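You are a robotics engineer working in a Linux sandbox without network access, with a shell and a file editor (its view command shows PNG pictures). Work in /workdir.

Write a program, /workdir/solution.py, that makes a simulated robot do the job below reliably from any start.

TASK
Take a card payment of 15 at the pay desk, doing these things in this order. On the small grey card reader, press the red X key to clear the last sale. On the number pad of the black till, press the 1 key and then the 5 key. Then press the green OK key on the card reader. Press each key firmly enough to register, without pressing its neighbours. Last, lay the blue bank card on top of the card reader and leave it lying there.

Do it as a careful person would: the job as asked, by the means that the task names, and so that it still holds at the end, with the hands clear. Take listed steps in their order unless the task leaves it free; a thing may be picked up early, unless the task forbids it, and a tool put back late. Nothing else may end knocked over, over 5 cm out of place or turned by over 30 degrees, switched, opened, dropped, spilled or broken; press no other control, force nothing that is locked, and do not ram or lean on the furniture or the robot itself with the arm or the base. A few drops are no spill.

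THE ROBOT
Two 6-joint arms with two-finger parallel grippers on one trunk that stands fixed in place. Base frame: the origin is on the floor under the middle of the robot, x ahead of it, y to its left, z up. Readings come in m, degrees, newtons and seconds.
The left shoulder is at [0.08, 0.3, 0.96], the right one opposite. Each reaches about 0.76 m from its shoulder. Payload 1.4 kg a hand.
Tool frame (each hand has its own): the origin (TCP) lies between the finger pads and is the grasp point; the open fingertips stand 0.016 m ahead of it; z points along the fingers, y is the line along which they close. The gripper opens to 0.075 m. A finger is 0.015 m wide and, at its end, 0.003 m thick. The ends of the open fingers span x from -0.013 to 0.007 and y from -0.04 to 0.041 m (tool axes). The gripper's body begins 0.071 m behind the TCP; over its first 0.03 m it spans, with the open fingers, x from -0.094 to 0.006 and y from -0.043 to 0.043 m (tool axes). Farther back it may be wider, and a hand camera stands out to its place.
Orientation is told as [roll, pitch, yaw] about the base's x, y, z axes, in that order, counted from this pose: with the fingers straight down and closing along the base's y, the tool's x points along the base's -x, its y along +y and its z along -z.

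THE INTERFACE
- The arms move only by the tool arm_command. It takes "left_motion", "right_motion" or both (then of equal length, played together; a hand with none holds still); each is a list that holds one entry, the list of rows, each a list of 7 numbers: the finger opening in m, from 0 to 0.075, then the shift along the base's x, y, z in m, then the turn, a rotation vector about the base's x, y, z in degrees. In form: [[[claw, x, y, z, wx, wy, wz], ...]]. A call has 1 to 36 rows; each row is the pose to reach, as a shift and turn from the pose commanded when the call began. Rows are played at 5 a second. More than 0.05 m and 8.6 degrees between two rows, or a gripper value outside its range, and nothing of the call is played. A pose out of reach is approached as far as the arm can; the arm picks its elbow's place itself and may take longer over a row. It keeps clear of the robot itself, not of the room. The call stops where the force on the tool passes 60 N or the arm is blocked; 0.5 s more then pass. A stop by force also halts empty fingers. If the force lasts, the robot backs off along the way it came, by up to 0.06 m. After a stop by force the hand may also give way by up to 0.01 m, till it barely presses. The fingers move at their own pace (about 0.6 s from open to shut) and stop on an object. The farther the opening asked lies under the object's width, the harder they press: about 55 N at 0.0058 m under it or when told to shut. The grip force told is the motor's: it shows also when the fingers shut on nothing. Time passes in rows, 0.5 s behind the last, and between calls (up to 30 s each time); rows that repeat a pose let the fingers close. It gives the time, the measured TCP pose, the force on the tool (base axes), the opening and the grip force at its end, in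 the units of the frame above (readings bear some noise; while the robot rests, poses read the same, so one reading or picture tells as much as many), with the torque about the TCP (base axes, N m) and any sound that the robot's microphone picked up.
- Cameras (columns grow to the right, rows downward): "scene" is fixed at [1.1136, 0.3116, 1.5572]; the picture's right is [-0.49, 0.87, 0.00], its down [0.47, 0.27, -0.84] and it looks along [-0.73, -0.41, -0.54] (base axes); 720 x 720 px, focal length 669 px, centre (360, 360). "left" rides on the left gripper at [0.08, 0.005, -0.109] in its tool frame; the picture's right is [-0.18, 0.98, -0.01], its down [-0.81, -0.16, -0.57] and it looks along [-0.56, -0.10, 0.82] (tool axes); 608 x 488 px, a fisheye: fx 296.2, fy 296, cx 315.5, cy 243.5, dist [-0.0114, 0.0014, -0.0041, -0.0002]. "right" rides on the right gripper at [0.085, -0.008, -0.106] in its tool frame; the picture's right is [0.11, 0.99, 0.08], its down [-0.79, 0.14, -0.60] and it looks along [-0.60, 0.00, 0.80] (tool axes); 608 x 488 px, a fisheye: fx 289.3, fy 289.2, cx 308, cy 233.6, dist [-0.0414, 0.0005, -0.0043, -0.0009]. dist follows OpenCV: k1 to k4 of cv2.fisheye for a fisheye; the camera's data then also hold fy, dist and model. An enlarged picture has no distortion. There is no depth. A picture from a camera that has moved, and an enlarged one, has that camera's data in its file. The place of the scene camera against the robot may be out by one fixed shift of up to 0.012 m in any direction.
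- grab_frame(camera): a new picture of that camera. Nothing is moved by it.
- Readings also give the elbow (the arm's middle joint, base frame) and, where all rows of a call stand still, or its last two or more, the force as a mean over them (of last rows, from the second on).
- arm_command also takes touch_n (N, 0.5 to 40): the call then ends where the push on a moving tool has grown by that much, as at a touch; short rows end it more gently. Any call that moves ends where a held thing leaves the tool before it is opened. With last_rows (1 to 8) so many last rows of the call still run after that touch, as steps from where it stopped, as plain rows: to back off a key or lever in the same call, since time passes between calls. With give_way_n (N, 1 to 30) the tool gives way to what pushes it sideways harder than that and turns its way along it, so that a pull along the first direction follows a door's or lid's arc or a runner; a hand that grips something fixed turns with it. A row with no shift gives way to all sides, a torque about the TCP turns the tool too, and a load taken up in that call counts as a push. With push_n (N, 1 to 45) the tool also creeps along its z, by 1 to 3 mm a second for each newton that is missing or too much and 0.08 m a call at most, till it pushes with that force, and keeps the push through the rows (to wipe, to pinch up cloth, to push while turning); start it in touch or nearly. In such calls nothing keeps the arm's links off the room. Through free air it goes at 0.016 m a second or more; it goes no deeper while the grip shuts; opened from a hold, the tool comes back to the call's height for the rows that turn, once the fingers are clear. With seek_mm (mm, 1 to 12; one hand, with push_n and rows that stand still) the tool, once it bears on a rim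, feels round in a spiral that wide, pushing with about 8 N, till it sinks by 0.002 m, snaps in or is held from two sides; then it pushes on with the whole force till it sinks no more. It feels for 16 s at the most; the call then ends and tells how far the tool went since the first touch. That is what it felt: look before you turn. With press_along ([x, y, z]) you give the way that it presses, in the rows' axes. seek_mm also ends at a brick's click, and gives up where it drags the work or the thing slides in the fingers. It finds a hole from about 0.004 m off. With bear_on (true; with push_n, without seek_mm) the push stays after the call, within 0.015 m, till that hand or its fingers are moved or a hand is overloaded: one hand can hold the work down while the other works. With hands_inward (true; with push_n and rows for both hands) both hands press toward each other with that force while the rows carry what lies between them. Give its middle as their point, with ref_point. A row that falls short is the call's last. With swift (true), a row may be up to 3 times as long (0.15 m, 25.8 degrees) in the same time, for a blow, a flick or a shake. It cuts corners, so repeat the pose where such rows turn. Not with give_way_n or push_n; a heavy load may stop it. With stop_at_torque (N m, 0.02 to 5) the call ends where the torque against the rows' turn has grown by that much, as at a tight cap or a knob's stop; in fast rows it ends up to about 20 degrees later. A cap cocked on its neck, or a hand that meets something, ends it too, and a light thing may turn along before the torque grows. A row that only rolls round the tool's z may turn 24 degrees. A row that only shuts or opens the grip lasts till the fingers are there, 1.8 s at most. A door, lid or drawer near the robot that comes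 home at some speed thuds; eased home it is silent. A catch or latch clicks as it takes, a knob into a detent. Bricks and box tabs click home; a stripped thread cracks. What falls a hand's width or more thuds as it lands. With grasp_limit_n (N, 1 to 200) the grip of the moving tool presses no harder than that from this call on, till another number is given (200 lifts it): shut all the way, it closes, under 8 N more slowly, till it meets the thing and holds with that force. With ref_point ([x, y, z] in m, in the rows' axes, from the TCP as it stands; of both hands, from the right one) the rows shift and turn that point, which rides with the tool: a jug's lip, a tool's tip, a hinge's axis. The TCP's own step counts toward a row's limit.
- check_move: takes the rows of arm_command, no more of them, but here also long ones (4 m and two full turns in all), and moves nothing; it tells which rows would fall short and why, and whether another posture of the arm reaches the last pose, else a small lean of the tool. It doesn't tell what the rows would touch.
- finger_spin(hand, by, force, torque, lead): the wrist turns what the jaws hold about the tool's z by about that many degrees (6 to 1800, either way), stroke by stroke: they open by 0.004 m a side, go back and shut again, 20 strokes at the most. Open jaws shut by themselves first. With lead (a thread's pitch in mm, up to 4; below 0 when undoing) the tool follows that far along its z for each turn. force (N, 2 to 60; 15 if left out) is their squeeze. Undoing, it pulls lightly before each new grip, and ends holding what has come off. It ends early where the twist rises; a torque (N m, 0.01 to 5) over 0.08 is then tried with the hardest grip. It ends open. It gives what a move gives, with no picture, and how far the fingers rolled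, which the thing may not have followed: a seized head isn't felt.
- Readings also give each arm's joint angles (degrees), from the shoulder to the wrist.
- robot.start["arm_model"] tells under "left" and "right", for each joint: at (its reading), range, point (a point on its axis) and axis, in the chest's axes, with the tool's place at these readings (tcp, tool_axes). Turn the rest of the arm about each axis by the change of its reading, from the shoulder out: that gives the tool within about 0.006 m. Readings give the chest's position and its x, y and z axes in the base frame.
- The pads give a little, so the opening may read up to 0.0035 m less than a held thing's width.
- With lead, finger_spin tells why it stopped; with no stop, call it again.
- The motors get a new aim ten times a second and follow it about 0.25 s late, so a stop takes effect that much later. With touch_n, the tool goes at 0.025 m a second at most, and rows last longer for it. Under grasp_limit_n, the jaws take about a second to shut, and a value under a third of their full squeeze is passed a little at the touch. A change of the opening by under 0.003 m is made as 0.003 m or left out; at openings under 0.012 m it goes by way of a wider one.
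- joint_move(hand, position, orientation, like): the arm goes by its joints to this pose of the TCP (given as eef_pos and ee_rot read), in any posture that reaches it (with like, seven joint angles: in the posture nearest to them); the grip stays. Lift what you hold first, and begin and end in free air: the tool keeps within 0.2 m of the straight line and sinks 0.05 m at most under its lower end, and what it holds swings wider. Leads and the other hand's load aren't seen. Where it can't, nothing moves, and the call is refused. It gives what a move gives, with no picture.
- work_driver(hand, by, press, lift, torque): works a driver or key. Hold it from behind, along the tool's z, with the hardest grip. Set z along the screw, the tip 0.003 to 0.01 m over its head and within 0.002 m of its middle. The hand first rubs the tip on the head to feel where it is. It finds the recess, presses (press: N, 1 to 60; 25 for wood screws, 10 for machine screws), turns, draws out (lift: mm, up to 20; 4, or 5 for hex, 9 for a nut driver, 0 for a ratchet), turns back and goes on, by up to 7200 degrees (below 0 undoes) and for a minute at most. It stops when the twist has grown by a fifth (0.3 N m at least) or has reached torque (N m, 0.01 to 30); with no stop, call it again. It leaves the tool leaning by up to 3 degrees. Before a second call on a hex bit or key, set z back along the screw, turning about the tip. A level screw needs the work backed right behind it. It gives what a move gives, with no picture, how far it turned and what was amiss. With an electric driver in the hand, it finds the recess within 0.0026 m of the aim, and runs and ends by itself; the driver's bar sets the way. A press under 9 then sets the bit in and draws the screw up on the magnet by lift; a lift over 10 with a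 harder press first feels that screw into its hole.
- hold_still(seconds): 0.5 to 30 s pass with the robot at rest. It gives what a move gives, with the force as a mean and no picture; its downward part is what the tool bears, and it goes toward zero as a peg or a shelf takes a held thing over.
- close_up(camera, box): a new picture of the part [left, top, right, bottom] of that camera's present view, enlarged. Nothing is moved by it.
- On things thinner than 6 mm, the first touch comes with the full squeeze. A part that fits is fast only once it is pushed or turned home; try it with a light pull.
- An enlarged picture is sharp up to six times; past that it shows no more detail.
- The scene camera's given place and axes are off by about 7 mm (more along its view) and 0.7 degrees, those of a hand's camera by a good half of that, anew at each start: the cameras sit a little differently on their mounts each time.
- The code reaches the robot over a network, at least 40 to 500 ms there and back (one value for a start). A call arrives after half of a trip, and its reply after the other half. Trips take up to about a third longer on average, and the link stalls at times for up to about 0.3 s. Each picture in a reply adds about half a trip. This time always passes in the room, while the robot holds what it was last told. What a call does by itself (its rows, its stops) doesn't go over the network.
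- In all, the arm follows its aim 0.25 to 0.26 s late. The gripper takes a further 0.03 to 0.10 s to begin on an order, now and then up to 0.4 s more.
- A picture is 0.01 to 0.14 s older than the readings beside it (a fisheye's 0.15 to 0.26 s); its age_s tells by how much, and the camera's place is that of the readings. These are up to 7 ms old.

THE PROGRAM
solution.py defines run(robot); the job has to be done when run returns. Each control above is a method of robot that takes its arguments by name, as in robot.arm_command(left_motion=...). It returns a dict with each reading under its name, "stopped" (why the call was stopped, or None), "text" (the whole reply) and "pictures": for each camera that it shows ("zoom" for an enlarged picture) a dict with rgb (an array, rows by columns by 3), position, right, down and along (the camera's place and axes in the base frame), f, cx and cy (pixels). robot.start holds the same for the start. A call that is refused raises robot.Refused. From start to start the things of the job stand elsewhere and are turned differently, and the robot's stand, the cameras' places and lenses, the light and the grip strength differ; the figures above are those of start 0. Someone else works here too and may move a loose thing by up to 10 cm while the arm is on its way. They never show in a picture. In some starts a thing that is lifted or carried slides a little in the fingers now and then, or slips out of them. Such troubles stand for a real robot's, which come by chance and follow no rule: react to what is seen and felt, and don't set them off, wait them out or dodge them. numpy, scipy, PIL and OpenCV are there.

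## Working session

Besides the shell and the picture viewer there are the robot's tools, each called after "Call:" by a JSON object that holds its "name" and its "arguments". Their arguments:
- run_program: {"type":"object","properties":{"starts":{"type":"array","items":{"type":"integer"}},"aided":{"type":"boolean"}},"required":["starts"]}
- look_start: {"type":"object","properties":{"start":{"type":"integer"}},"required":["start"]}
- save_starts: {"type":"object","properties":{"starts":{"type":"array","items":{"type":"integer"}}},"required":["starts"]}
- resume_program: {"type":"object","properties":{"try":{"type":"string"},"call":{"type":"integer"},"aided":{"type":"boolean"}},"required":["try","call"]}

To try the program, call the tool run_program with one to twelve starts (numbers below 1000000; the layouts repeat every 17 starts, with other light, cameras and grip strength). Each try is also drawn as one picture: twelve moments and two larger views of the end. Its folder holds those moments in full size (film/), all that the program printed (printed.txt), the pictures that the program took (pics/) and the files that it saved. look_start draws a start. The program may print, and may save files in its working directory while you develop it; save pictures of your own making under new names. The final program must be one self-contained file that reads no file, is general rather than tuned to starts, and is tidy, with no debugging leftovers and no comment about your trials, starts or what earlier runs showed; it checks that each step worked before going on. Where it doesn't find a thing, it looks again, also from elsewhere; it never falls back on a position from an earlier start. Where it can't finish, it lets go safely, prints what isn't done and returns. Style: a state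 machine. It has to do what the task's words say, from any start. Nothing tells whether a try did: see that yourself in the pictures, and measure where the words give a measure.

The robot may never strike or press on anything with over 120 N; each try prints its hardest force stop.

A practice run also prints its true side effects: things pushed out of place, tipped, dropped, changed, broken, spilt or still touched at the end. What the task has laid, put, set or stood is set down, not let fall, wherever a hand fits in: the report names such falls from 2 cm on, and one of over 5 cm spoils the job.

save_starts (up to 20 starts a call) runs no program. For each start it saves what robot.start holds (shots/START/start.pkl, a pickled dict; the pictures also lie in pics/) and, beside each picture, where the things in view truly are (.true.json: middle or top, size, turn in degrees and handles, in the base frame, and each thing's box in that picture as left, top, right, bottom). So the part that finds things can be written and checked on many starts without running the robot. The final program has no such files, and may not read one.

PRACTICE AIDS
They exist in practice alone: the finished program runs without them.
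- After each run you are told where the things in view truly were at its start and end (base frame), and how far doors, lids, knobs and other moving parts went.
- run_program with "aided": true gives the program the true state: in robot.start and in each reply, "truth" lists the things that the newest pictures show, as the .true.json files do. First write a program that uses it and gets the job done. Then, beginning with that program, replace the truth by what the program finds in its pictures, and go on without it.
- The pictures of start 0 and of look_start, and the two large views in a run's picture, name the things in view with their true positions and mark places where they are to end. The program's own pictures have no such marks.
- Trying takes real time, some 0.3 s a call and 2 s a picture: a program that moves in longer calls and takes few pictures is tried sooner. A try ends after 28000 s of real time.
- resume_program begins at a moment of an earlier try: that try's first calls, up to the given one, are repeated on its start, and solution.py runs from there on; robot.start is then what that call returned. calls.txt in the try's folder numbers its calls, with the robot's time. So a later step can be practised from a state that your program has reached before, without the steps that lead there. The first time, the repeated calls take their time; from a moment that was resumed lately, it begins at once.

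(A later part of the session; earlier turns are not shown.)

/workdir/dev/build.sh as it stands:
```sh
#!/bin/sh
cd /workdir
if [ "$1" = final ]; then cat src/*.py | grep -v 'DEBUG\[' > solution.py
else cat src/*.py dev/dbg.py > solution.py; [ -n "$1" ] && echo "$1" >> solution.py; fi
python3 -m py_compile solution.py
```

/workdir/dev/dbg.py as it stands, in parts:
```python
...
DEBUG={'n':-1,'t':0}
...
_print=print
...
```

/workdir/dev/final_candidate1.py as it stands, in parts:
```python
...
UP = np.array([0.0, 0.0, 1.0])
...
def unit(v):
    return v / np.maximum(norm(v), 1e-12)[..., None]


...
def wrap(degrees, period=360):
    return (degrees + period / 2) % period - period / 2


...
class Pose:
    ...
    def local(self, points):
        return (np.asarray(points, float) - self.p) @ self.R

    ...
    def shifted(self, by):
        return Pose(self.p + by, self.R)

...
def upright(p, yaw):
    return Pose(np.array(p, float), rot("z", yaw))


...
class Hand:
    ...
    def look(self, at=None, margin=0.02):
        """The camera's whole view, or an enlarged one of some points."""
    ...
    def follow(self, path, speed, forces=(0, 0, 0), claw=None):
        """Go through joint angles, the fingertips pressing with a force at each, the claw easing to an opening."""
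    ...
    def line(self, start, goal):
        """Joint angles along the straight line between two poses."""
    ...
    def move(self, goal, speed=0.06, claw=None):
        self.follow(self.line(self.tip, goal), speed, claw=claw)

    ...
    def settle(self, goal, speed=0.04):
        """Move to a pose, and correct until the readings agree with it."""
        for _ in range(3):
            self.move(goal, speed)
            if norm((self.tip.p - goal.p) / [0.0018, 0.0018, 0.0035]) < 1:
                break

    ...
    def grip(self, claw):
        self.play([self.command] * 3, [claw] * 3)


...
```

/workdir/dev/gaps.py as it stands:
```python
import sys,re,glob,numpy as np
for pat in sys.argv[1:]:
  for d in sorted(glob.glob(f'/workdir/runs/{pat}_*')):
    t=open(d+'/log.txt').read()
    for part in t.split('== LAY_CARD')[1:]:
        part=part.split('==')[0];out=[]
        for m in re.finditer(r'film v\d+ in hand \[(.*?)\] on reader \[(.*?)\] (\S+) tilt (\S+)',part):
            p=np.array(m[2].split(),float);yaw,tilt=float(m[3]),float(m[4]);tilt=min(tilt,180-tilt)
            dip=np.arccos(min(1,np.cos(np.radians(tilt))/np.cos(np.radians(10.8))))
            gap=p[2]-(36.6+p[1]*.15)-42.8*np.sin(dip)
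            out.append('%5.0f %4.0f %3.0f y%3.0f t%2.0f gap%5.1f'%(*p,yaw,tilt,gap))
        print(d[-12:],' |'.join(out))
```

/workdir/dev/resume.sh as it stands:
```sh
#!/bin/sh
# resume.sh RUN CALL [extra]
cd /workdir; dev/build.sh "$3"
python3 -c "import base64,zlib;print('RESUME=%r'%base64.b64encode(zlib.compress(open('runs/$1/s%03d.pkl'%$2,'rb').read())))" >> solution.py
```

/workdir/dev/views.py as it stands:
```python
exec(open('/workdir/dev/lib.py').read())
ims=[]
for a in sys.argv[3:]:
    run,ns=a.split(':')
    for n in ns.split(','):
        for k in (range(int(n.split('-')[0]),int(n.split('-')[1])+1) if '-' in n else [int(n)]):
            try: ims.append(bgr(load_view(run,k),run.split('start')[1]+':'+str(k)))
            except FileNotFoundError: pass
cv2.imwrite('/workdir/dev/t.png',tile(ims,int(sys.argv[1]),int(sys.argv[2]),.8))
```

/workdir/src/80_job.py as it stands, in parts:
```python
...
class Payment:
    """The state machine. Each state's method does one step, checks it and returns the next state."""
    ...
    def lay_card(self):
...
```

Call:
{"name": "run_program", "arguments": {"starts": [5109,5112,5114,5113,117,206,219,119], "aided": true}}

```text
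start 5109: the program ran to its end; ended at 387 s after 203 calls; force stops 0; side effects: none; picture: runs/044_start5109/film.png
truly, at the start (base frame, m): card reader cancel key middle [0.581, 0.11, 0.922], slid to -0.0 (shut 0.0, open 0.002); till one key middle [0.647, -0.261, 1.059], slid to -0.0 (shut 0.0, open 0.002); till five key middle [0.667, -0.287, 1.066], slid to -0.0 (shut 0.0, open 0.002); card reader enter key middle [0.549, 0.102, 0.922], slid to -0.0 (shut 0.0, open 0.002); bank card middle [0.497, 0.232, 0.898], turned -16.0 degrees; card reader middle [0.582, 0.034, 0.924], turned -167.0 degrees; salad token middle [0.479, 0.426, 0.9], turned -75.0 degrees; salad token middle [0.563, 0.447, 0.9], turned -146.0 degrees; salad token middle [0.565, 0.507, 0.9], turned -1.0 degrees; card reader five key middle [0.573, 0.074, 0.928], slid to -0.0 (shut 0.0, open 0.002); salad token middle [0.523, 0.573, 0.9], turned 166.0 degrees; till cash key middle [0.607, -0.401, 1.051], slid to -0.0 (shut 0.0, open 0.002); index card middle [0.666, 0.444, 0.899], turned -129.0 degrees; salad token middle [0.563, 0.625, 0.9], turned 88.0 degrees; till void key middle [0.675, -0.409, 1.073], slid to -0.0 (shut 0.0, open 0.002)
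truly, at the end (base frame, m): card reader cancel key middle [0.585, 0.106, 0.922], slid to -0.0 (shut 0.0, open 0.002); till one key middle [0.647, -0.261, 1.059], slid to -0.0 (shut 0.0, open 0.002); till five key middle [0.667, -0.287, 1.066], slid to -0.0 (shut 0.0, open 0.002); card reader enter key middle [0.553, 0.099, 0.922], slid to -0.0 (shut 0.0, open 0.002); bank card middle [0.589, 0.04, 0.933], turned 13.0 degrees; card reader middle [0.585, 0.031, 0.924], turned -168.0 degrees; salad token middle [0.479, 0.426, 0.9], turned -75.0 degrees; till cash key middle [0.607, -0.401, 1.051], slid to -0.0 (shut 0.0, open 0.002); salad token middle [0.563, 0.447, 0.9], turned -146.0 degrees; salad token middle [0.523, 0.573, 0.9], turned 166.0 degrees; salad token middle [0.565, 0.507, 0.9], turned -1.0 degrees; salad token middle [0.563, 0.625, 0.9], turned 88.0 degrees; till void key middle [0.675, -0.409, 1.073], slid to -0.0 (shut 0.0, open 0.002)
truly, parts that move: card reader cancel key slides from 0 (shut) to 2 (open) mm: -0 at the start, -0 to 2 on the way, -0 at the end; till one key slides from 0 (shut) to 2 (open) mm: -0 at the start, -0 to 2 on the way, -0 at the end; till five key slides from 0 (shut) to 2 (open) mm: -0 at the start, -0 to 2 on the way, -0 at the end; card reader enter key slides from 0 (shut) to 2 (open) mm: -0 at the start, -0 to 2 on the way, -0 at the end; card reader five key slides from 0 (shut) to 2 (open) mm: -0 at the start, -0 to -0 on the way, -0 at the end; till cash key slides from 0 (shut) to 2 (open) mm: -0 at the start, -0 to -0 on the way, -0 at the end; till void key slides from 0 (shut) to 2 (open) mm: -0 at the start, -0 to -0 on the way, -0 at the end; till cash drawer slides from 0 (shut) to 300 (open) mm: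 0 at the start, 0 to 0 on the way, 0 at the end
Trouble while checking that the card lies on the card reader: the card does not show on the card reader
The payment is taken and the card lies on the card reader.

start 5112: the program ran to its end; ended at 266 s after 131 calls; force stops 0; side effects: none; picture: runs/044_start5112/film.png
truly, at the start (base frame, m): card reader cancel key middle [0.664, 0.195, 0.917], slid to -0.0 (shut 0.0, open 0.002); till one key middle [0.672, -0.206, 1.053], slid to -0.0 (shut 0.0, open 0.002); till five key middle [0.694, -0.23, 1.061], slid to -0.0 (shut 0.0, open 0.002); card reader enter key middle [0.631, 0.199, 0.917], slid to -0.0 (shut 0.0, open 0.002); bank card middle [0.479, 0.206, 0.893], turned -139.0 degrees; card reader middle [0.638, 0.124, 0.919], turned 172.0 degrees; salad token middle [0.444, 0.395, 0.895], turned 23.0 degrees; salad token middle [0.506, 0.421, 0.895], turned 170.0 degrees; salad token middle [0.441, 0.533, 0.895], turned 104.0 degrees; salad token middle [0.431, 0.601, 0.895], turned 155.0 degrees; card reader five key middle [0.643, 0.165, 0.923], slid to -0.0 (shut 0.0, open 0.002); grow kit middle [0.56, -0.373, 0.608], turned -127.0 degrees; till cash key middle [0.648, -0.35, 1.046], slid to -0.0 (shut 0.0, open 0.002); grow kit middle [0.564, -0.216, 0.608], turned -78.0 degrees; grow kit middle [0.508, 0.117, 0.608], turned -69.0 degrees; till cash drawer middle [0.697, -0.231, 0.929], slid to 0.0 (shut 0.0, open 0.3)
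truly, at the end (base frame, m): card reader cancel key middle [0.664, 0.195, 0.917], slid to -0.0 (shut 0.0, open 0.002); till one key middle [0.672, -0.206, 1.053], slid to -0.0 (shut 0.0, open 0.002); till five key middle [0.694, -0.23, 1.061], slid to -0.0 (shut 0.0, open 0.002); card reader enter key middle [0.631, 0.199, 0.917], slid to -0.0 (shut 0.0, open 0.002); bank card middle [0.645, 0.133, 0.929], turned 166.0 degrees; card reader middle [0.638, 0.124, 0.919], turned 172.0 degrees; salad token middle [0.444, 0.395, 0.895], turned 23.0 degrees; salad token middle [0.441, 0.533, 0.895], turned 104.0 degrees; salad token middle [0.506, 0.421, 0.895], turned 170.0 degrees; salad token middle [0.431, 0.601, 0.895], turned 155.0 degrees; till cash key middle [0.648, -0.35, 1.046], slid to -0.0 (shut 0.0, open 0.002); salad token middle [0.535, 0.671, 0.895], turned -119.0 degrees
truly, parts that move: card reader cancel key slides from 0 (shut) to 2 (open) mm: -0 at the start, -0 to 2 on the way, -0 at the end; till one key slides from 0 (shut) to 2 (open) mm: -0 at the start, -0 to 2 on the way, -0 at the end; till five key slides from 0 (shut) to 2 (open) mm: -0 at the start, -0 to 2 on the way, -0 at the end; card reader enter key slides from 0 (shut) to 2 (open) mm: -0 at the start, -0 to 2 on the way, -0 at the end; card reader five key slides from 0 (shut) to 2 (open) mm: -0 at the start, -0 to -0 on the way, -0 at the end; till cash key slides from 0 (shut) to 2 (open) mm: -0 at the start, -0 to -0 on the way, -0 at the end; till cash drawer slides from 0 (shut) to 300 (open) mm: 0 at the start, 0 to 0 on the way, 0 at the end; till void key slides from 0 (shut) to 2 (open) mm: -0 at the start, -0 to -0 on the way, -0 at the end
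The payment is taken and the card lies on the card reader.

start 5114: the program ran to its end; ended at 224 s after 123 calls; force stops 0; side effects: none; picture: runs/044_start5114/film.png
truly, at the start (base frame, m): card reader cancel key middle [0.571, 0.039, 0.929], slid to -0.0 (shut 0.0, open 0.002); till one key middle [0.658, -0.279, 1.065], slid to -0.0 (shut 0.0, open 0.002); till five key middle [0.678, -0.305, 1.072], slid to -0.0 (shut 0.0, open 0.002); card reader enter key middle [0.602, 0.026, 0.929], slid to -0.0 (shut 0.0, open 0.002); bank card middle [0.555, 0.282, 0.905], turned -10.0 degrees; card reader middle [0.613, 0.101, 0.931], turned -22.0 degrees; salad token middle [0.496, 0.334, 0.907], turned -84.0 degrees; salad token middle [0.459, 0.448, 0.907], turned -84.0 degrees; salad token middle [0.55, 0.411, 0.907], turned -131.0 degrees; salad token middle [0.526, 0.514, 0.907], turned -107.0 degrees; till cash key middle [0.622, -0.421, 1.058], slid to -0.0 (shut 0.0, open 0.002); card reader five key middle [0.598, 0.063, 0.935], slid to -0.0 (shut 0.0, open 0.002); salad token middle [0.592, 0.59, 0.907], turned -147.0 degrees; index card middle [0.654, 0.537, 0.905], turned -124.0 degrees
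truly, at the end (base frame, m): card reader cancel key middle [0.573, 0.038, 0.929], slid to -0.0 (shut 0.0, open 0.002); till one key middle [0.658, -0.279, 1.065], slid to -0.0 (shut 0.0, open 0.002); till five key middle [0.678, -0.305, 1.072], slid to -0.0 (shut 0.0, open 0.002); card reader enter key middle [0.604, 0.026, 0.929], slid to -0.0 (shut 0.0, open 0.002); bank card middle [0.617, 0.092, 0.939], turned -21.0 degrees; card reader middle [0.615, 0.101, 0.931], turned -21.0 degrees; salad token middle [0.459, 0.448, 0.907], turned -84.0 degrees; salad token middle [0.496, 0.334, 0.907], turned -84.0 degrees; salad token middle [0.526, 0.514, 0.907], turned -107.0 degrees; salad token middle [0.55, 0.411, 0.907], turned -131.0 degrees; till cash key middle [0.622, -0.421, 1.058], slid to -0.0 (shut 0.0, open 0.002); salad token middle [0.592, 0.59, 0.907], turned -147.0 degrees; till void key middle [0.69, -0.427, 1.08], slid to -0.0 (shut 0.0, open 0.002)
truly, parts that move: card reader cancel key slides from 0 (shut) to 2 (open) mm: -0 at the start, -0 to 2 on the way, -0 at the end; till one key slides from 0 (shut) to 2 (open) mm: -0 at the start, -0 to 2 on the way, -0 at the end; till five key slides from 0 (shut) to 2 (open) mm: -0 at the start, -0 to 2 on the way, -0 at the end; card reader enter key slides from 0 (shut) to 2 (open) mm: -0 at the start, -0 to 2 on the way, -0 at the end; till cash key slides from 0 (shut) to 2 (open) mm: -0 at the start, -0 to -0 on the way, -0 at the end; card reader five key slides from 0 (shut) to 2 (open) mm: -0 at the start, -0 to -0 on the way, -0 at the end; till void key slides from 0 (shut) to 2 (open) mm: -0 at the start, -0 to -0 on the way, -0 at the end; till cash drawer slides from 0 (shut) to 300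 (open) mm: 0 at the start, 0 to 0 on the way, 0 at the end
The payment is taken and the card lies on the card reader.

start 5113: the program ran to its end; ended at 191 s after 118 calls; force stops 0; side effects: none; picture: runs/044_start5113/film.png
truly, at the start (base frame, m): card reader cancel key middle [0.54, 0.091, 0.934], slid to -0.0 (shut 0.0, open 0.002); till one key middle [0.663, -0.315, 1.07], slid to -0.0 (shut 0.0, open 0.002); till five key middle [0.685, -0.34, 1.077], slid to -0.0 (shut 0.0, open 0.002); card reader enter key middle [0.535, 0.058, 0.934], slid to -0.0 (shut 0.0, open 0.002); bank card middle [0.46, 0.07, 0.91], turned 8.0 degrees; card reader middle [0.61, 0.062, 0.936], turned -100.0 degrees; salad token middle [0.446, 0.35, 0.912], turned 8.0 degrees; salad token middle [0.433, 0.461, 0.912], turned -12.0 degrees; salad token middle [0.515, 0.373, 0.912], turned 137.0 degrees; salad token middle [0.434, 0.556, 0.912], turned -118.0 degrees; index card middle [0.603, 0.393, 0.91], turned -88.0 degrees; salad token middle [0.497, 0.552, 0.912], turned 170.0 degrees; grow kit middle [0.51, -0.19, 0.626], turned -93.0 degrees; card reader five key middle [0.569, 0.069, 0.94], slid to -0.0 (shut 0.0, open 0.002); bags drawer middle [0.541, 0.527, 0.713], slid to 0.0341 (shut 0.0, open 0.334); cotton wrapping cloth middle [0.584, 0.376, 0.653], its own corners [[0.464, 0.504, 0.654], [0.455, 0.265, 0.653], [0.696, 0.254, 0.654], [0.705, 0.492, 0.653]], 100% lying open
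truly, at the end (base frame, m): card reader cancel key middle [0.548, 0.09, 0.934], slid to -0.0 (shut 0.0, open 0.002); till one key middle [0.663, -0.315, 1.07], slid to -0.0 (shut 0.0, open 0.002); till five key middle [0.685, -0.34, 1.077], slid to -0.0 (shut 0.0, open 0.002); card reader enter key middle [0.542, 0.058, 0.934], slid to -0.0 (shut 0.0, open 0.002); bank card middle [0.575, 0.066, 0.942], turned 40.0 degrees; card reader middle [0.617, 0.061, 0.936], turned -100.0 degrees; salad token middle [0.433, 0.461, 0.912], turned -12.0 degrees; salad token middle [0.446, 0.35, 0.912], turned 8.0 degrees; salad token middle [0.515, 0.373, 0.912], turned 137.0 degrees; index card middle [0.603, 0.393, 0.91], turned -88.0 degrees; till cash key middle [0.637, -0.459, 1.063], slid to -0.0 (shut 0.0, open 0.002)
truly, parts that move: card reader cancel key slides from 0 (shut) to 2 (open) mm: -0 at the start, -0 to 2 on the way, -0 at the end; till one key slides from 0 (shut) to 2 (open) mm: -0 at the start, -0 to 2 on the way, -0 at the end; till five key slides from 0 (shut) to 2 (open) mm: -0 at the start, -0 to 2 on the way, -0 at the end; card reader enter key slides from 0 (shut) to 2 (open) mm: -0 at the start, -0 to 2 on the way, -0 at the end; card reader five key slides from 0 (shut) to 2 (open) mm: -0 at the start, -0 to -0 on the way, -0 at the end; bags drawer slides from 0 (shut) to 334 (open) mm: 34.1 at the start, 34.1 to 34.1 on the way, 34.1 at the end; till cash key slides from 0 (shut) to 2 (open) mm: -0 at the start, -0 to -0 on the way, -0 at the end; till cash drawer slides from 0 (shut) to 300 (open) mm: 0 at the start, 0 to 0 on the way, 0 at the end
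The payment is taken and the card lies on the card reader.

start 117: the program ran to its end; ended at 232 s after 124 calls; force stops 0; side effects: none; picture: runs/044_start117/film.png
truly, at the start (base frame, m): card reader cancel key middle [0.681, 0.144, 0.916], slid to -0.0 (shut 0.0, open 0.002); till one key middle [0.635, -0.188, 1.053], slid to -0.0 (shut 0.0, open 0.002); till five key middle [0.657, -0.214, 1.06], slid to -0.0 (shut 0.0, open 0.002); card reader enter key middle [0.653, 0.128, 0.916], slid to -0.0 (shut 0.0, open 0.002); bank card middle [0.411, 0.258, 0.892], turned 166.0 degrees; card reader middle [0.703, 0.072, 0.918], turned -150.0 degrees; salad token middle [0.446, 0.422, 0.894], turned -17.0 degrees; salad token middle [0.465, 0.495, 0.894], turned 132.0 degrees; salad token middle [0.42, 0.601, 0.894], turned 7.0 degrees; till cash key middle [0.603, -0.331, 1.045], slid to -0.0 (shut 0.0, open 0.002); salad token middle [0.475, 0.638, 0.894], turned 74.0 degrees; salad token middle [0.55, 0.615, 0.894], turned -141.0 degrees; card reader five key middle [0.683, 0.108, 0.922], slid to -0.0 (shut 0.0, open 0.002)
truly, at the end (base frame, m): card reader cancel key middle [0.683, 0.144, 0.916], slid to -0.0 (shut 0.0, open 0.002); till one key middle [0.635, -0.188, 1.053], slid to -0.0 (shut 0.0, open 0.002); till five key middle [0.657, -0.214, 1.06], slid to -0.0 (shut 0.0, open 0.002); card reader enter key middle [0.654, 0.127, 0.916], slid to -0.0 (shut 0.0, open 0.002); bank card middle [0.702, 0.095, 0.927], turned -178.0 degrees; card reader middle [0.705, 0.071, 0.918], turned -151.0 degrees; salad token middle [0.446, 0.422, 0.894], turned -17.0 degrees; salad token middle [0.465, 0.495, 0.894],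 turned 132.0 degrees; salad token middle [0.42, 0.601, 0.894], turned 7.0 degrees; till cash key middle [0.603, -0.331, 1.045], slid to -0.0 (shut 0.0, open 0.002); salad token middle [0.475, 0.638, 0.894], turned 74.0 degrees; salad token middle [0.55, 0.615, 0.894], turned -141.0 degrees; till void key middle [0.672, -0.335, 1.067], slid to -0.0 (shut 0.0, open 0.002); index card middle [0.623, 0.6, 0.893], turned -68.0 degrees
truly, parts that move: card reader cancel key slides from 0 (shut) to 2 (open) mm: -0 at the start, -0 to 2 on the way, -0 at the end; till one key slides from 0 (shut) to 2 (open) mm: -0 at the start, -0 to 2 on the way, -0 at the end; till five key slides from 0 (shut) to 2 (open) mm: -0 at the start, -0 to 2 on the way, -0 at the end; card reader enter key slides from 0 (shut) to 2 (open) mm: -0 at the start, -0 to 2 on the way, -0 at the end; till cash key slides from 0 (shut) to 2 (open) mm: -0 at the start, -0 to -0 on the way, -0 at the end; card reader five key slides from 0 (shut) to 2 (open) mm: -0 at the start, -0 to -0 on the way, -0 at the end; till void key slides from 0 (shut) to 2 (open) mm: -0 at the start, -0 to -0 on the way, -0 at the end; till cash drawer slides from 0 (shut) to 300 (open) mm: 0 at the start, 0 to 0 on the way, 0 at the end
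The payment is taken and the card lies on the card reader.

start 206: the program ran to its end; ended at 220 s after 138 calls; force stops 0; side effects: none; picture: runs/044_start206/film.png
truly, at the start (base frame, m): card reader cancel key middle [0.664, 0.166, 0.927], slid to -0.0 (shut 0.0, open 0.002); till one key middle [0.617, -0.203, 1.064], slid to -0.0 (shut 0.0, open 0.002); till five key middle [0.639, -0.228, 1.071], slid to -0.0 (shut 0.0, open 0.002); card reader enter key middle [0.632, 0.174, 0.927], slid to -0.0 (shut 0.0, open 0.002); bank card middle [0.449, 0.159, 0.903], turned -23.0 degrees; card reader middle [0.63, 0.099, 0.929], turned 166.0 degrees; salad token middle [0.425, 0.386, 0.905], turned -62.0 degrees; salad token middle [0.46, 0.465, 0.905], turned -138.0 degrees; salad token middle [0.473, 0.526, 0.905], turned 99.0 degrees; salad token middle [0.434, 0.605, 0.905], turned -151.0 degrees; index card middle [0.572, 0.503, 0.904], turned -130.0 degrees; till cash key middle [0.588, -0.346, 1.056], slid to -0.0 (shut 0.0, open 0.002); card reader five key middle [0.64, 0.139, 0.933], slid to -0.0 (shut 0.0, open 0.002); rubber stamp middle [0.724, 0.334, 0.942], turned -72.0 degrees; till void key middle [0.656, -0.349, 1.078], slid to -0.0 (shut 0.0, open 0.002)
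truly, at the end (base frame, m): card reader cancel key middle [0.665, 0.165, 0.927], slid to -0.0 (shut 0.0, open 0.002); till one key middle [0.617, -0.203, 1.064], slid to -0.0 (shut 0.0, open 0.002); till five key middle [0.639, -0.228, 1.071], slid to -0.0 (shut 0.0, open 0.002); card reader enter key middle [0.633, 0.174, 0.927], slid to -0.0 (shut 0.0, open 0.002); bank card middle [0.587, 0.15, 0.924], turned -27.0 degrees; card reader middle [0.63, 0.098, 0.929], turned 166.0 degrees; salad token middle [0.425, 0.386, 0.905], turned -62.0 degrees; salad token middle [0.46, 0.465, 0.905], turned -138.0 degrees; salad token middle [0.473, 0.526, 0.905], turned 99.0 degrees; salad token middle [0.434, 0.605, 0.905], turned -151.0 degrees; till cash key middle [0.588, -0.346, 1.056], slid to -0.0 (shut 0.0, open 0.002); index card middle [0.572, 0.503, 0.904], turned -130.0 degrees; till void key middle [0.656, -0.349, 1.078], slid to -0.0 (shut 0.0, open 0.002); salad token middle [0.48, 0.702, 0.905], turned -67.0 degrees; till cash drawer middle [0.641, -0.23, 0.939], slid to 0.0 (shut 0.0, open 0.3)
truly, parts that move: card reader cancel key slides from 0 (shut) to 2 (open) mm: -0 at the start, -0 to 2 on the way, -0 at the end; till one key slides from 0 (shut) to 2 (open) mm: -0 at the start, -0 to 2 on the way, -0 at the end; till five key slides from 0 (shut) to 2 (open) mm: -0 at the start, -0 to 2 on the way, -0 at the end; card reader enter key slides from 0 (shut) to 2 (open) mm: -0 at the start, -0 to 2 on the way, -0 at the end; till cash key slides from 0 (shut) to 2 (open) mm: -0 at the start, -0 to -0 on the way, -0 at the end; card reader five key slides from 0 (shut) to 2 (open) mm: -0 at the start, -0 to -0 on the way, -0 at the end; till void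 key slides from 0 (shut) to 2 (open) mm: -0 at the start, -0 to -0 on the way, -0 at the end; till cash drawer slides from 0 (shut) to 300 (open) mm: 0 at the start, 0 to 0 on the way, 0 at the end
The payment is taken and the card lies on the card reader.

start 219: the program ran to its end; ended at 209 s after 124 calls; force stops 0; side effects: none; picture: runs/044_start219/film.png
truly, at the start (base frame, m): card reader cancel key middle [0.681, 0.144, 0.916], slid to -0.0 (shut 0.0, open 0.002); till one key middle [0.635, -0.188, 1.053], slid to -0.0 (shut 0.0, open 0.002); till five key middle [0.657, -0.214, 1.06], slid to -0.0 (shut 0.0, open 0.002); card reader enter key middle [0.653, 0.128, 0.916], slid to -0.0 (shut 0.0, open 0.002); bank card middle [0.411, 0.258, 0.892], turned 166.0 degrees; card reader middle [0.703, 0.072, 0.918], turned -150.0 degrees; salad token middle [0.446, 0.422, 0.894], turned -17.0 degrees; salad token middle [0.465, 0.495, 0.894], turned 132.0 degrees; salad token middle [0.42, 0.601, 0.894], turned 7.0 degrees; till cash key middle [0.603, -0.331, 1.045], slid to -0.0 (shut 0.0, open 0.002); salad token middle [0.475, 0.638, 0.894], turned 74.0 degrees; salad token middle [0.55, 0.615, 0.894], turned -141.0 degrees; card reader five key middle [0.683, 0.108, 0.922], slid to -0.0 (shut 0.0, open 0.002)
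truly, at the end (base frame, m): card reader cancel key middle [0.683, 0.144, 0.916], slid to -0.0 (shut 0.0, open 0.002); till one key middle [0.635, -0.188, 1.053], slid to -0.0 (shut 0.0, open 0.002); till five key middle [0.657, -0.214, 1.06], slid to -0.0 (shut 0.0, open 0.002); card reader enter key middle [0.654, 0.127, 0.916], slid to -0.0 (shut 0.0, open 0.002); bank card middle [0.701, 0.094, 0.927], turned -180.0 degrees; card reader middle [0.705, 0.071, 0.918], turned -151.0 degrees; salad token middle [0.446, 0.422, 0.894], turned -17.0 degrees; salad token middle [0.465, 0.495, 0.894], turned 132.0 degrees; salad token middle [0.42, 0.601, 0.894], turned 7.0 degrees; till cash key middle [0.603, -0.331, 1.045], slid to -0.0 (shut 0.0, open 0.002); salad token middle [0.475, 0.638, 0.894], turned 74.0 degrees; salad token middle [0.55, 0.615, 0.894], turned -141.0 degrees; till void key middle [0.672, -0.335, 1.067], slid to -0.0 (shut 0.0, open 0.002); index card middle [0.623, 0.6, 0.893], turned -68.0 degrees
truly, parts that move: card reader cancel key slides from 0 (shut) to 2 (open) mm: -0 at the start, -0 to 2 on the way, -0 at the end; till one key slides from 0 (shut) to 2 (open) mm: -0 at the start, -0 to 2 on the way, -0 at the end; till five key slides from 0 (shut) to 2 (open) mm: -0 at the start, -0 to 2 on the way, -0 at the end; card reader enter key slides from 0 (shut) to 2 (open) mm: -0 at the start, -0 to 2 on the way, -0 at the end; till cash key slides from 0 (shut) to 2 (open) mm: -0 at the start, -0 to -0 on the way, -0 at the end; card reader five key slides from 0 (shut) to 2 (open) mm: -0 at the start, -0 to -0 on the way, -0 at the end; till void key slides from 0 (shut) to 2 (open) mm: -0 at the start, -0 to -0 on the way, -0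 at the end; till cash drawer slides from 0 (shut) to 300 (open) mm: 0 at the start, 0 to 0 on the way, 0 at the end
The payment is taken and the card lies on the card reader.

start 119: the program ran to its end; ended at 282 s after 168 calls; force stops 0; side effects: none; picture: runs/044_start119/film.png
truly, at the start (base frame, m): card reader cancel key middle [0.557, -0.003, 0.924], slid to -0.0 (shut 0.0, open 0.002); till one key middle [0.65, -0.27, 1.061], slid to -0.0 (shut 0.0, open 0.002); till five key middle [0.672, -0.295, 1.068], slid to -0.0 (shut 0.0, open 0.002); card reader enter key middle [0.563, 0.029, 0.924], slid to -0.0 (shut 0.0, open 0.002); bank card middle [0.565, 0.144, 0.9], turned -175.0 degrees; card reader middle [0.488, 0.027, 0.926], turned 79.0 degrees; salad token middle [0.461, 0.325, 0.902], turned -66.0 degrees; salad token middle [0.532, 0.382, 0.902], turned -169.0 degrees; salad token middle [0.506, 0.444, 0.902], turned -104.0 degrees; salad token middle [0.506, 0.517, 0.902], turned -148.0 degrees; card reader five key middle [0.528, 0.019, 0.93], slid to -0.0 (shut 0.0, open 0.002); salad token middle [0.428, 0.629, 0.902], turned -131.0 degrees; till cash key middle [0.623, -0.414, 1.053], slid to -0.0 (shut 0.0, open 0.002); index card middle [0.603, 0.526, 0.901], turned -46.0 degrees
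truly, at the end (base frame, m): card reader cancel key middle [0.556, -0.003, 0.924], slid to -0.0 (shut 0.0, open 0.002); till one key middle [0.65, -0.27, 1.061], slid to -0.0 (shut 0.0, open 0.002); till five key middle [0.672, -0.295, 1.068], slid to -0.0 (shut 0.0, open 0.002); card reader enter key middle [0.563, 0.029, 0.924], slid to -0.0 (shut 0.0, open 0.002); bank card middle [0.493, 0.017, 0.935], turned 85.0 degrees; card reader middle [0.488, 0.027, 0.926], turned 79.0 degrees; salad token middle [0.461, 0.325, 0.902], turned -66.0 degrees; salad token middle [0.506, 0.444, 0.902], turned -104.0 degrees; salad token middle [0.506, 0.517, 0.902], turned -148.0 degrees; salad token middle [0.532, 0.382, 0.902], turned -169.0 degrees; salad token middle [0.428, 0.629, 0.902], turned -131.0 degrees; till cash key middle [0.623, -0.414, 1.053], slid to -0.0 (shut 0.0, open 0.002); index card middle [0.603, 0.526, 0.901], turned -46.0 degrees; till void key middle [0.691, -0.416, 1.075], slid to -0.0 (shut 0.0, open 0.002)
truly, parts that move: card reader cancel key slides from 0 (shut) to 2 (open) mm: -0 at the start, -0 to 2 on the way, -0 at the end; till one key slides from 0 (shut) to 2 (open) mm: -0 at the start, -0 to 2 on the way, -0 at the end; till five key slides from 0 (shut) to 2 (open) mm: -0 at the start, -0 to 2 on the way, -0 at the end; card reader enter key slides from 0 (shut) to 2 (open) mm: -0 at the start, -0 to 2 on the way, -0 at the end; card reader five key slides from 0 (shut) to 2 (open) mm: -0 at the start, -0 to -0 on the way, -0 at the end; till cash key slides from 0 (shut) to 2 (open) mm: -0 at the start, -0 to -0 on the way, -0 at the end; till void key slides from 0 (shut) to 2 (open) mm: -0 at the start, -0 to -0 on the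 way, -0 at the end; till cash drawer slides from 0 (shut) to 300 (open) mm: 0 at the start, 0 to 0 on the way, 0 at the end
The payment is taken and the card lies on the card reader.
```

```bash
cd /workdir && python3 dev/gaps.py 044; for s in 206 5109 5113; do awk '/== LAY_CARD/{f=1} f&&/== FIND/{exit} f' runs/044_start$s/log.txt | cut -c1-170 | grep -v "==\|measure"; done; sed -n '/^def blueness/,/^def card_guesses/p;/^def find_card_on_reader/,/^# ---/p' src/40_card.py
```

```text
044_start117    -6  -19  50 y-32 t12 gap 11.8 |   -5  -19  46 y-32 t12 gap  7.8 |   -5  -19  42 y-30 t12 gap  3.8 |   -7  -19  36 y-24 t11 gap  1.2 |   -9  -22  36 y-27 t 7 gap  2.3
044_start119    -4   -1  56 y  5 t23 gap  5.1 |   -4   -1  52 y  5 t23 gap  0.1 |   -5   -1  44 y  7 t16 gap -0.8 |   -7   -2  42 y  7 t14 gap -1.4 |   -9   -7  36 y  6 t11 gap -1.6
044_start206     1   -8  50 y -4 t18 gap  4.4 |    1   -9  46 y -4 t18 gap  0.5 |    2   -9  42 y -3 t14 gap -0.5 |   54  -40  22 y-13 t28 gap-27.8 |   54  -40  22 y-13 t28 gap-27.8
044_start219    -5  -17  52 y-32 t12 gap 13.5 |   -5  -17  48 y-32 t12 gap  9.5 |   -4  -20  38 y-30 t10 gap  4.8 |   -7  -20  36 y-27 t11 gap  1.4 |   -8  -22  36 y-29 t 7 gap  2.2
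44_start5109    -1   -7  54 y -9 t16 gap  9.1 |   -1   -8  46 y -8 t16 gap  2.3 |   -0   -7  44 y -7 t15 gap  0.2 |   31  -30  46 y 50 t18 gap  2.7 |   35  -39  32 y 37 t10 gap  1.8
44_start5109    -1   -6  52 y -1 t17 gap  6.0 |   -1   -5  46 y -1 t17 gap  0.9 |   -1   -5  44 y -1 t15 gap -0.1 |   -5   -5  40 y  4 t13 gap -0.8 |   -6   -8  36 y  1 t11 gap -1.5
44_start5112     0   -9  52 y -9 t16 gap  8.5 |    0   -9  46 y -9 t16 gap  2.5 |    0   -9  42 y -8 t15 gap -0.5 |   -4   -8  38 y -4 t12 gap -1.9 |   -6  -10  36 y -6 t 6 gap  1.4
44_start5113    -7  -19  54 y-47 t13 gap 14.4 |   -6  -23  46 y-46 t13 gap  7.0 |   -7  -26  40 y-46 t 9 gap  7.7 |   -5  -25  38 y-42 t 9 gap  5.7 |    2  -42  32 y-40 t11 gap  0.7
44_start5114    -0   -4  50 y  2 t18 gap  3.9 |    0   -4  46 y  2 t17 gap -0.3 |   -0   -4  42 y  2 t15 gap -1.2 |    4   -6  42 y -2 t15 gap -2.0 |    5   -8  34 y  0 t11 gap -2.5
185.8 plan 0.2 [-25.4  26.7 119.  -42.8   4.1  78. ]
185.8 plan 1.4 [-25.2  20.9  91.5  10.5   3.3  76.8]
191.3 plan 0.2 [-27.3  26.6 117.6 -40.3  10.1  76.4]
196.6   film v39 in hand [ 5.2 -0.1 30.3] on reader [ 1.  -8.  50.5] -4 tilt 18 reader [630.  99.]
198.4   held 0.0 53.1 40.9 in hand [ 6.   1.1 30.5] dip 14 lag [ 2.4 -0.  12.9]
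198.4   film v40 in hand [ 6.   1.1 30.5] on reader [ 1.2 -9.  46.5] -4 tilt 18 reader [630.  99.]
200.2   film v41 in hand [ 6.4 -0.4 30. ] on reader [ 2.2 -8.7 41.5] -3 tilt 14 reader [630.  99.]
204.4   film v42 in hand [ 42.1 -36.2 -13.9] on reader [ 54.3 -40.1  21.5] -13 tilt 28 reader [630.  98.]
208.0   film v43 in hand [ 40.8 -12.7  11.1] on reader [ 54.3 -40.1  21.5] -13 tilt 28 reader [630.  98.]
210.6 plan 0.2 [-26.   24.3  57.5  48.4   4.6  86.1]
213.3 on deck 0.72 0.24 [ 34. -36.   0.] -15.0
219.5 offsets [-0.   0.3  0.5  0.8 -0.9 -0.7] [ 0.   0.5  0.5  1.5 -2.1 -1.3] cpu 10.74
219.5 !! The payment is taken and the card lies on the card reader.
187.2 plan 0.9 [-45.5  38.1  97.7 -25.6  49.9  63.3]
187.2 plan 1.4 [-39.9  22.5 100.8  -8.3  23.9  68.2]
191.3 plan 0.9 [-45.1  36.7 100.4 -27.7  48.1  64.3]
198.2   film v35 in hand [ 3.5  1.4 31.7] on reader [-0.6 -7.  53.5] -9 tilt 16 reader [584.  31.]
200.2   held 0.0 53.9 39.5 in hand [ 5.   1.9 32.1] dip 13 lag [ 0.8 -0.3 10.1]
200.2   film v36 in hand [ 5.   1.9 32.1] on reader [-0.7 -8.  46.5] -8 tilt 16 reader [584.  31.]
202.8   film v37 in hand [ 4.4 -1.2 32.5] on reader [-0.5 -7.1 43.5] -7 tilt 15 reader [584.  31.]
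208.2   film v38 in hand [25.1 -8.5 -4.1] on reader [ 31.4 -30.2  45.5] 50 tilt 18 reader [585.  31.]
212.2   film v39 in hand [37.2  2.5 23.9] on reader [ 34.6 -39.1  32.5] 37 tilt 10 reader [585.  31.]
215.2 plan 0.1 [-33.1  20.9  62.9  46.4   4.7  86. ]
218.8 on deck 0.0 0.03 [ -2. -56.   0.] 85.0
218.8 plan 0.2 [-21.3  30.9  60.1  39.1  -4.2 -86.5]
226.0 on deck 0.03 0.03 [  0. -48.   0.] -75.0
226.0 !! Trouble while checking that the card lies on the card reader: the card does not show on the card reader
155.4 plan 13.5 [-45.7  57.1  58.4  19.4  75.4  38.3]
155.4 plan 2.0 [-43.9  36.1  80.2   8.4  52.5  53.6]
158.8 plan 11.0 [-45.8  55.2  60.5  19.1  75.4  38.3]
164.9   film v33 in hand [ 4.1  0.6 36. ] on reader [ -7.1 -19.3  53.5] -47 tilt 13 reader [613.  61.]
166.1   held 0.0 55.9 44.6 in hand [ 3.5  0.1 36.6] dip 10 lag [0.8 0.3 9.4]
166.1   film v34 in hand [ 3.5  0.1 36.6] on reader [ -6.  -23.4  45.5] -46 tilt 13 reader [617.  61.]
167.6   film v35 in hand [ 4.  -1.  36.1] on reader [ -6.7 -25.5  40.5] -46 tilt 9 reader [617.  61.]
172.3   film v36 in hand [ 7.3 -5.5 33.6] on reader [ -4.7 -25.2  38.5] -42 tilt 9 reader [617.  61.]
177.6   film v37 in hand [13.6 22.1 64.9] on reader [  2.4 -42.2  32.5] -40 tilt 11 reader [617.  61.]
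180.0 plan 0.0 [-29.5  22.5  58.3  49.4   4.7  86. ]
185.4 on deck 0.97 0.35 [  6. -40.   0.] -40.0
191.3 offsets [ 0.  -0.1  0.9  1.4 -0.5  2.7] [ 0.   0.3 -0.  -1.7 -0.  -0.4] cpu 9.79
191.3 !! The payment is taken and the card lies on the card reader.
def blueness(rgb):
    r, g, b = np.moveaxis(np.log(rgb + 20), -1, 0)
    return np.minimum(0.7 * g + 0.3 * b, b + 0.05) - r


def card_guesses(view, plane):
def find_card_on_reader(view, reader):
    """Pose of the card if it lies on the reader's top, or None. Keys and display may stand out of it."""
    def blue_share(shape):
        shape = shape / shape.sum()
        return cv2.filter2D(1.0 * blue, -1, shape) / np.maximum(cv2.filter2D(1.0 * seen, -1, shape), 0.2)

    grid = plane_grid((-0.12, 0.12, -0.14, 0.14), 0.002)
    deck = reader @ DECK
    hue = blueness(blur(view.sample(deck(grid)), 0.5))
    seen = view.sees(deck(grid)) & (box_distance(grid + [0, 0.03, 0], (0.026, 0.054)) > 0)
    beside = box_distance(grid, READER_HALF)
    if seen[beside < 0.005].sum() < 600:
        return None
    plain, bluest = np.percentile(hue[seen & (beside < 0.005)], [45, 95])
    blue = seen & (hue > max((plain + bluest) / 2, plain + 0.1))
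    fits = []
    for yaw in range(-90, 90, 5):
        rim = box_distance(plane_grid((-0.062, 0.062, -0.062, 0.062), 0.002) @ rot("z", yaw), CARD_HALF)
        score = (blue_share(rim < 0) - blue_share(abs(rim - 0.006) < 0.004)) * (beside < -0.004)
        fits.append((score.max(), upright(grid.reshape(-1, 3)[score.argmax()], yaw)))
    score, card = max(fits, key=lambda fit: fit[0])
    DEBUG['log']('on deck', score, bluest - plain, card.p * 1000, card.yaw)
    return deck @ card if score > 0.7 else None


def warmth(rgb):
    """High on the counter's wooden front, low on its dark top."""
    r, g, b = np.moveaxis(np.log(rgb + 12), -1, 0)
    return r + g - b


def find_edge(view, guess, reach, length, turn):
    """The counter's near edge in the plane of a guess and within reach of it, or None."""
    edge, clarity = guess, 0.0
    for reach, turns, step in ((reach, np.arange(-turn, turn + 0.1, 0.5), 0.0015),
                               (0.003, np.arange(-0.8, 0.9, 0.1), 0.0003)):
        grid = plane_grid((-reach - 4 * step, reach + 24 * step, -length / 3, length / 3), step) * [1, 3, 1]
        fits = []
        for angle in turns:
            frame = edge @ upright(np.zeros(3), angle)
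            image, seen = warmth(view.sample(frame(grid))), view.sees(frame(grid))
            top = ndimage.maximum_filter1d(image, 19, axis=1)[:, 15:-13]
            seen = seen[:, 1:-27] & seen[:, 7:-21]
            rise = np.tanh(np.maximum(image[:, 2:-26] - top, 0) / 0.7) + 0.3 * (image[:, 3:-25] - image[:, 5:-23])
            score = (rise * seen).sum(0) / np.maximum(seen.sum(0), 0.3 * len(seen))
            fits.append((score.max(), frame @ upright([score.argmax() * step - reach, 0, 0], 0)))
        score, edge = max(fits, key=lambda fit: fit[0])
        clarity = max(clarity, score)
    DEBUG['edge'] = clarity
    return edge if clarity > 0.35 else None


def find_clutter(view, edge):
    """Points of the counter's top on which something lighter than the top shows."""
    grid = edge(plane_grid((0.012, 0.5, -0.7, 0.7), 0.004))
    seen = view.sees(grid)
    light = warmth(view.sample(grid))
    top = ndimage.grey_opening(np.where(seen, light, 9), 35)
    mask = ndimage.binary_opening(seen & (light > top + 0.8), np.ones((2, 2)))
    return grid[::2, ::2][mask[::2, ::2]]
```

```bash
cd /workdir && grep -h "== LAY" runs/044_start{206,5109,5112,5113}/log.txt; cat > dev/x7.py <<'E'
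def _sd(self,hold,low,*a):
    hand=self.left;f=unit(hold.R[:,2]*[1,1,0]);hold=hold.shifted(-.014*f);rest=hold.shifted(-.006*UP)
    hand.move(hold.shifted(.02*UP));hand.settle(hold,.03);hand.follow(hand.line(hold,rest),.03,-.6*UP);hand.grip(.012)
    for k in range(13):
        hand.look();t,r=DEBUG['T']['bank card'],DEBUG['T']['card reader']
        p=upright(r['centre'],r['yaw']).local(t['centre'])*1e3+[0,0,26.5]
        _print(k,p,round(wrap(t['yaw']-r['yaw'],180)),t['tilt'],end='; ')
        if abs(p[0])>25: break
        hand.move(rest.shifted(.0025*(k+1)*f),.02)
Payment.set_down=_sd
MAIN=lambda j:j.lay_card()
E
c=$(grep -m1 "== LAY" runs/044_start206/log.txt | awk '{print $NF}'); dev/resume.sh 044_start206 $c "$(cat dev/x7.py)"; echo $c
```

```text
185.8 == LAY_CARD call 120
187.2 == LAY_CARD call 102
339.6 == LAY_CARD call 184
225.1 == LAY_CARD call 113
155.4 == LAY_CARD call 100
120
```

Call:
{"name": "resume_program", "arguments": {"try": "044_start206", "call": 120, "aided": true}}

```text
start 206: the program ran to its end; ended at 219 s after 33 calls; force stops 0; side effects: bank card is still touched; picture: runs/045_start206/film.png
truly, at the start (base frame, m): card reader cancel key middle [0.664, 0.166, 0.927], slid to -0.0 (shut 0.0, open 0.002); till one key middle [0.617, -0.203, 1.064], slid to -0.0 (shut 0.0, open 0.002); till five key middle [0.639, -0.228, 1.071], slid to -0.0 (shut 0.0, open 0.002); card reader enter key middle [0.632, 0.174, 0.927], slid to -0.0 (shut 0.0, open 0.002); bank card middle [0.449, 0.159, 0.903], turned -23.0 degrees; card reader middle [0.63, 0.099, 0.929], turned 166.0 degrees; salad token middle [0.425, 0.386, 0.905], turned -62.0 degrees; salad token middle [0.46, 0.465, 0.905], turned -138.0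 degrees; salad token middle [0.473, 0.526, 0.905], turned 99.0 degrees; salad token middle [0.434, 0.605, 0.905], turned -151.0 degrees; index card middle [0.572, 0.503, 0.904], turned -130.0 degrees; till cash key middle [0.588, -0.346, 1.056], slid to -0.0 (shut 0.0, open 0.002); card reader five key middle [0.64, 0.139, 0.933], slid to -0.0 (shut 0.0, open 0.002); rubber stamp middle [0.724, 0.334, 0.942], turned -72.0 degrees; till void key middle [0.656, -0.349, 1.078], slid to -0.0 (shut 0.0, open 0.002)
truly, at the end (base frame, m): card reader cancel key middle [0.664, 0.166, 0.927], slid to -0.0 (shut 0.0, open 0.002); till one key middle [0.617, -0.203, 1.064], slid to -0.0 (shut 0.0, open 0.002); till five key middle [0.639, -0.228, 1.071], slid to -0.0 (shut 0.0, open 0.002); card reader enter key middle [0.632, 0.174, 0.927], slid to -0.0 (shut 0.0, open 0.002); bank card middle [0.636, 0.116, 0.945], turned -10.0 degrees; card reader middle [0.63, 0.099, 0.929], turned 166.0 degrees; card reader five key middle [0.64, 0.139, 0.933], slid to -0.0 (shut 0.0, open 0.002); till cash key middle [0.588, -0.346, 1.056], slid to -0.0 (shut 0.0, open 0.002); till cash drawer middle [0.641, -0.23, 0.939], slid to 0.0 (shut 0.0, open 0.3); grow kit middle [0.483, 0.162, 0.622], turned -62.0 degrees; grow kit middle [0.482, -0.006, 0.622], turned -128.0 degrees; till void key middle [0.656, -0.349, 1.078], slid to -0.0 (shut 0.0, open 0.002)
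truly, parts that move: card reader cancel key slides from 0 (shut) to 2 (open) mm: -0 at the start, -0 to 2 on the way, -0 at the end; till one key slides from 0 (shut) to 2 (open) mm: -0 at the start, -0 to 2 on the way, -0 at the end; till five key slides from 0 (shut) to 2 (open) mm: -0 at the start, -0 to 2 on the way, -0 at the end; card reader enter key slides from 0 (shut) to 2 (open) mm: -0 at the start, -0 to 2 on the way, -0 at the end; till cash key slides from 0 (shut) to 2 (open) mm: -0 at the start, -0 to -0 on the way, -0 at the end; card reader five key slides from 0 (shut) to 2 (open) mm: -0 at the start, -0 to -0 on the way, -0 at the end; till void key slides from 0 (shut) to 2 (open) mm: -0 at the start, -0 to -0 on the way, -0 at the end; till cash drawer slides from 0 (shut) to 300 (open) mm: 0 at the start, 0 to 0 on the way, 0 at the end
0 [15.5 -8.5 41.5] -3 14; 1 [12.4 -8.3 43.5] -1 16; 2 [11.4 -8.5 44.5] -1 16; 3 [ 8.5 -9.2 43.5] 1 16; 4 [ 5.3 -9.  43.5] 2 16; 5 [  3.6 -10.4  42.5] 2 16; 6 [  3.6 -10.4  43.5] 2 17; 7 [  2.9 -11.6  44.5] 1 18; 8 [  3.4 -13.6  42.5] 1 16; 9 [  2.7 -14.8  43.5] 1 17; 10 [  2.9 -15.8  43.5] 2 17; 11 [  1.9 -16.   43.5] 2 18; 12 [ -0.  -16.5  43.5] 4 18;
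```

```bash
cd /workdir && dev/resume.sh 044_start5109 102 "$(cat dev/x7.py)"; python3 dev/views.py 4 380 044_start206:40,41,42,44 044_start5113:34,36,37,38
```

```text
(no output)
```

Call:
{"name": "resume_program", "arguments": {"try": "044_start5109", "call": 102, "aided": true}}

```text
start 5109: the program ran to its end; ended at 226 s after 33 calls; force stops 0; side effects: bank card is still touched; picture: runs/046_start5109/film.png
truly, at the start (base frame, m): card reader cancel key middle [0.581, 0.11, 0.922], slid to -0.0 (shut 0.0, open 0.002); till one key middle [0.647, -0.261, 1.059], slid to -0.0 (shut 0.0, open 0.002); till five key middle [0.667, -0.287, 1.066], slid to -0.0 (shut 0.0, open 0.002); card reader enter key middle [0.549, 0.102, 0.922], slid to -0.0 (shut 0.0, open 0.002); bank card middle [0.497, 0.232, 0.898], turned -16.0 degrees; card reader middle [0.582, 0.034, 0.924], turned -167.0 degrees; salad token middle [0.479, 0.426, 0.9], turned -75.0 degrees; salad token middle [0.563, 0.447, 0.9], turned -146.0 degrees; salad token middle [0.565, 0.507, 0.9], turned -1.0 degrees; card reader five key middle [0.573, 0.074, 0.928], slid to -0.0 (shut 0.0, open 0.002); salad token middle [0.523, 0.573, 0.9], turned 166.0 degrees; till cash key middle [0.607, -0.401, 1.051], slid to -0.0 (shut 0.0, open 0.002); index card middle [0.666, 0.444, 0.899], turned -129.0 degrees; salad token middle [0.563, 0.625, 0.9], turned 88.0 degrees; till void key middle [0.675, -0.409, 1.073], slid to -0.0 (shut 0.0, open 0.002)
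truly, at the end (base frame, m): card reader cancel key middle [0.584, 0.107, 0.922], slid to -0.0 (shut 0.0, open 0.002); till one key middle [0.647, -0.261, 1.059], slid to -0.0 (shut 0.0, open 0.002); till five key middle [0.667, -0.287, 1.066], slid to -0.0 (shut 0.0, open 0.002); card reader enter key middle [0.552, 0.1, 0.922], slid to -0.0 (shut 0.0, open 0.002); bank card middle [0.599, 0.047, 0.938], turned 18.0 degrees; card reader middle [0.584, 0.031, 0.924], turned -167.0 degrees; card reader five key middle [0.575, 0.072, 0.928], slid to -0.0 (shut 0.0, open 0.002); till cash drawer middle [0.669, -0.289, 0.934], slid to 0.0 (shut 0.0, open 0.3); grow kit middle [0.554, 0.093, 0.612], turned -41.0 degrees; till cash key middle [0.607, -0.401, 1.051], slid to -0.0 (shut 0.0, open 0.002); grow kit middle [0.526, -0.125, 0.612], turned -117.0 degrees; rubber stamp middle [0.895, 0.226, 0.937], turned -141.0 degrees; salad token middle [0.479, 0.426, 0.9], turned -75.0 degrees; salad token middle [0.563, 0.447, 0.9], turned -146.0 degrees; till void key middle [0.675, -0.409, 1.073], slid to -0.0 (shut 0.0, open 0.002); index card middle [0.666, 0.444, 0.899], turned -129.0 degrees
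truly, parts that move: card reader cancel key slides from 0 (shut) to 2 (open) mm: -0 at the start, -0 to 2 on the way, -0 at the end; till one key slides from 0 (shut) to 2 (open) mm: -0 at the start, -0 to 2 on the way, -0 at the end; till five key slides from 0 (shut) to 2 (open) mm: -0 at the start, -0 to 2 on the way, -0 at the end; card reader enter key slides from 0 (shut) to 2 (open) mm: -0 at the start, -0 to 2 on the way, -0 at the end; card reader five key slides from 0 (shut) to 2 (open) mm: -0 at the start, -0 to -0 on the way, -0 at the end; till cash key slides from 0 (shut) to 2 (open) mm: -0 at the start, -0 to -0 on the way, -0 at the end; till void key slides from 0 (shut) to 2 (open) mm: -0 at the start, -0 to -0 on the way, -0 at the end; till cash drawer slides from 0 (shut) to 300 (open) mm: 0 at the start, 0 to 0 on the way, 0 at the end
0 [14.2 -9.4 43.5] -9 14; 1 [12.3 -9.  43.5] -7 15; 2 [ 9.4 -8.3 44.5] -5 15; 3 [ 8.2 -9.1 43.5] -5 15; 4 [ 5.  -9.4 43.5] -4 15; 5 [ 2.8 -9.9 44.5] -4 16; 6 [ 0.9 -9.4 43.5] -2 15; 7 [-2.2 -9.7 44.5] -1 17; 8 [ -4.6 -11.2  42.5] -1 16; 9 [ -5.6 -11.   42.5] 0 16; 10 [ -9.7 -11.1  41.5] 1 17; 11 [-11.9 -11.6  41.5] 2 17; 12 [-14.1 -12.1  41.5] 3 18;
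```

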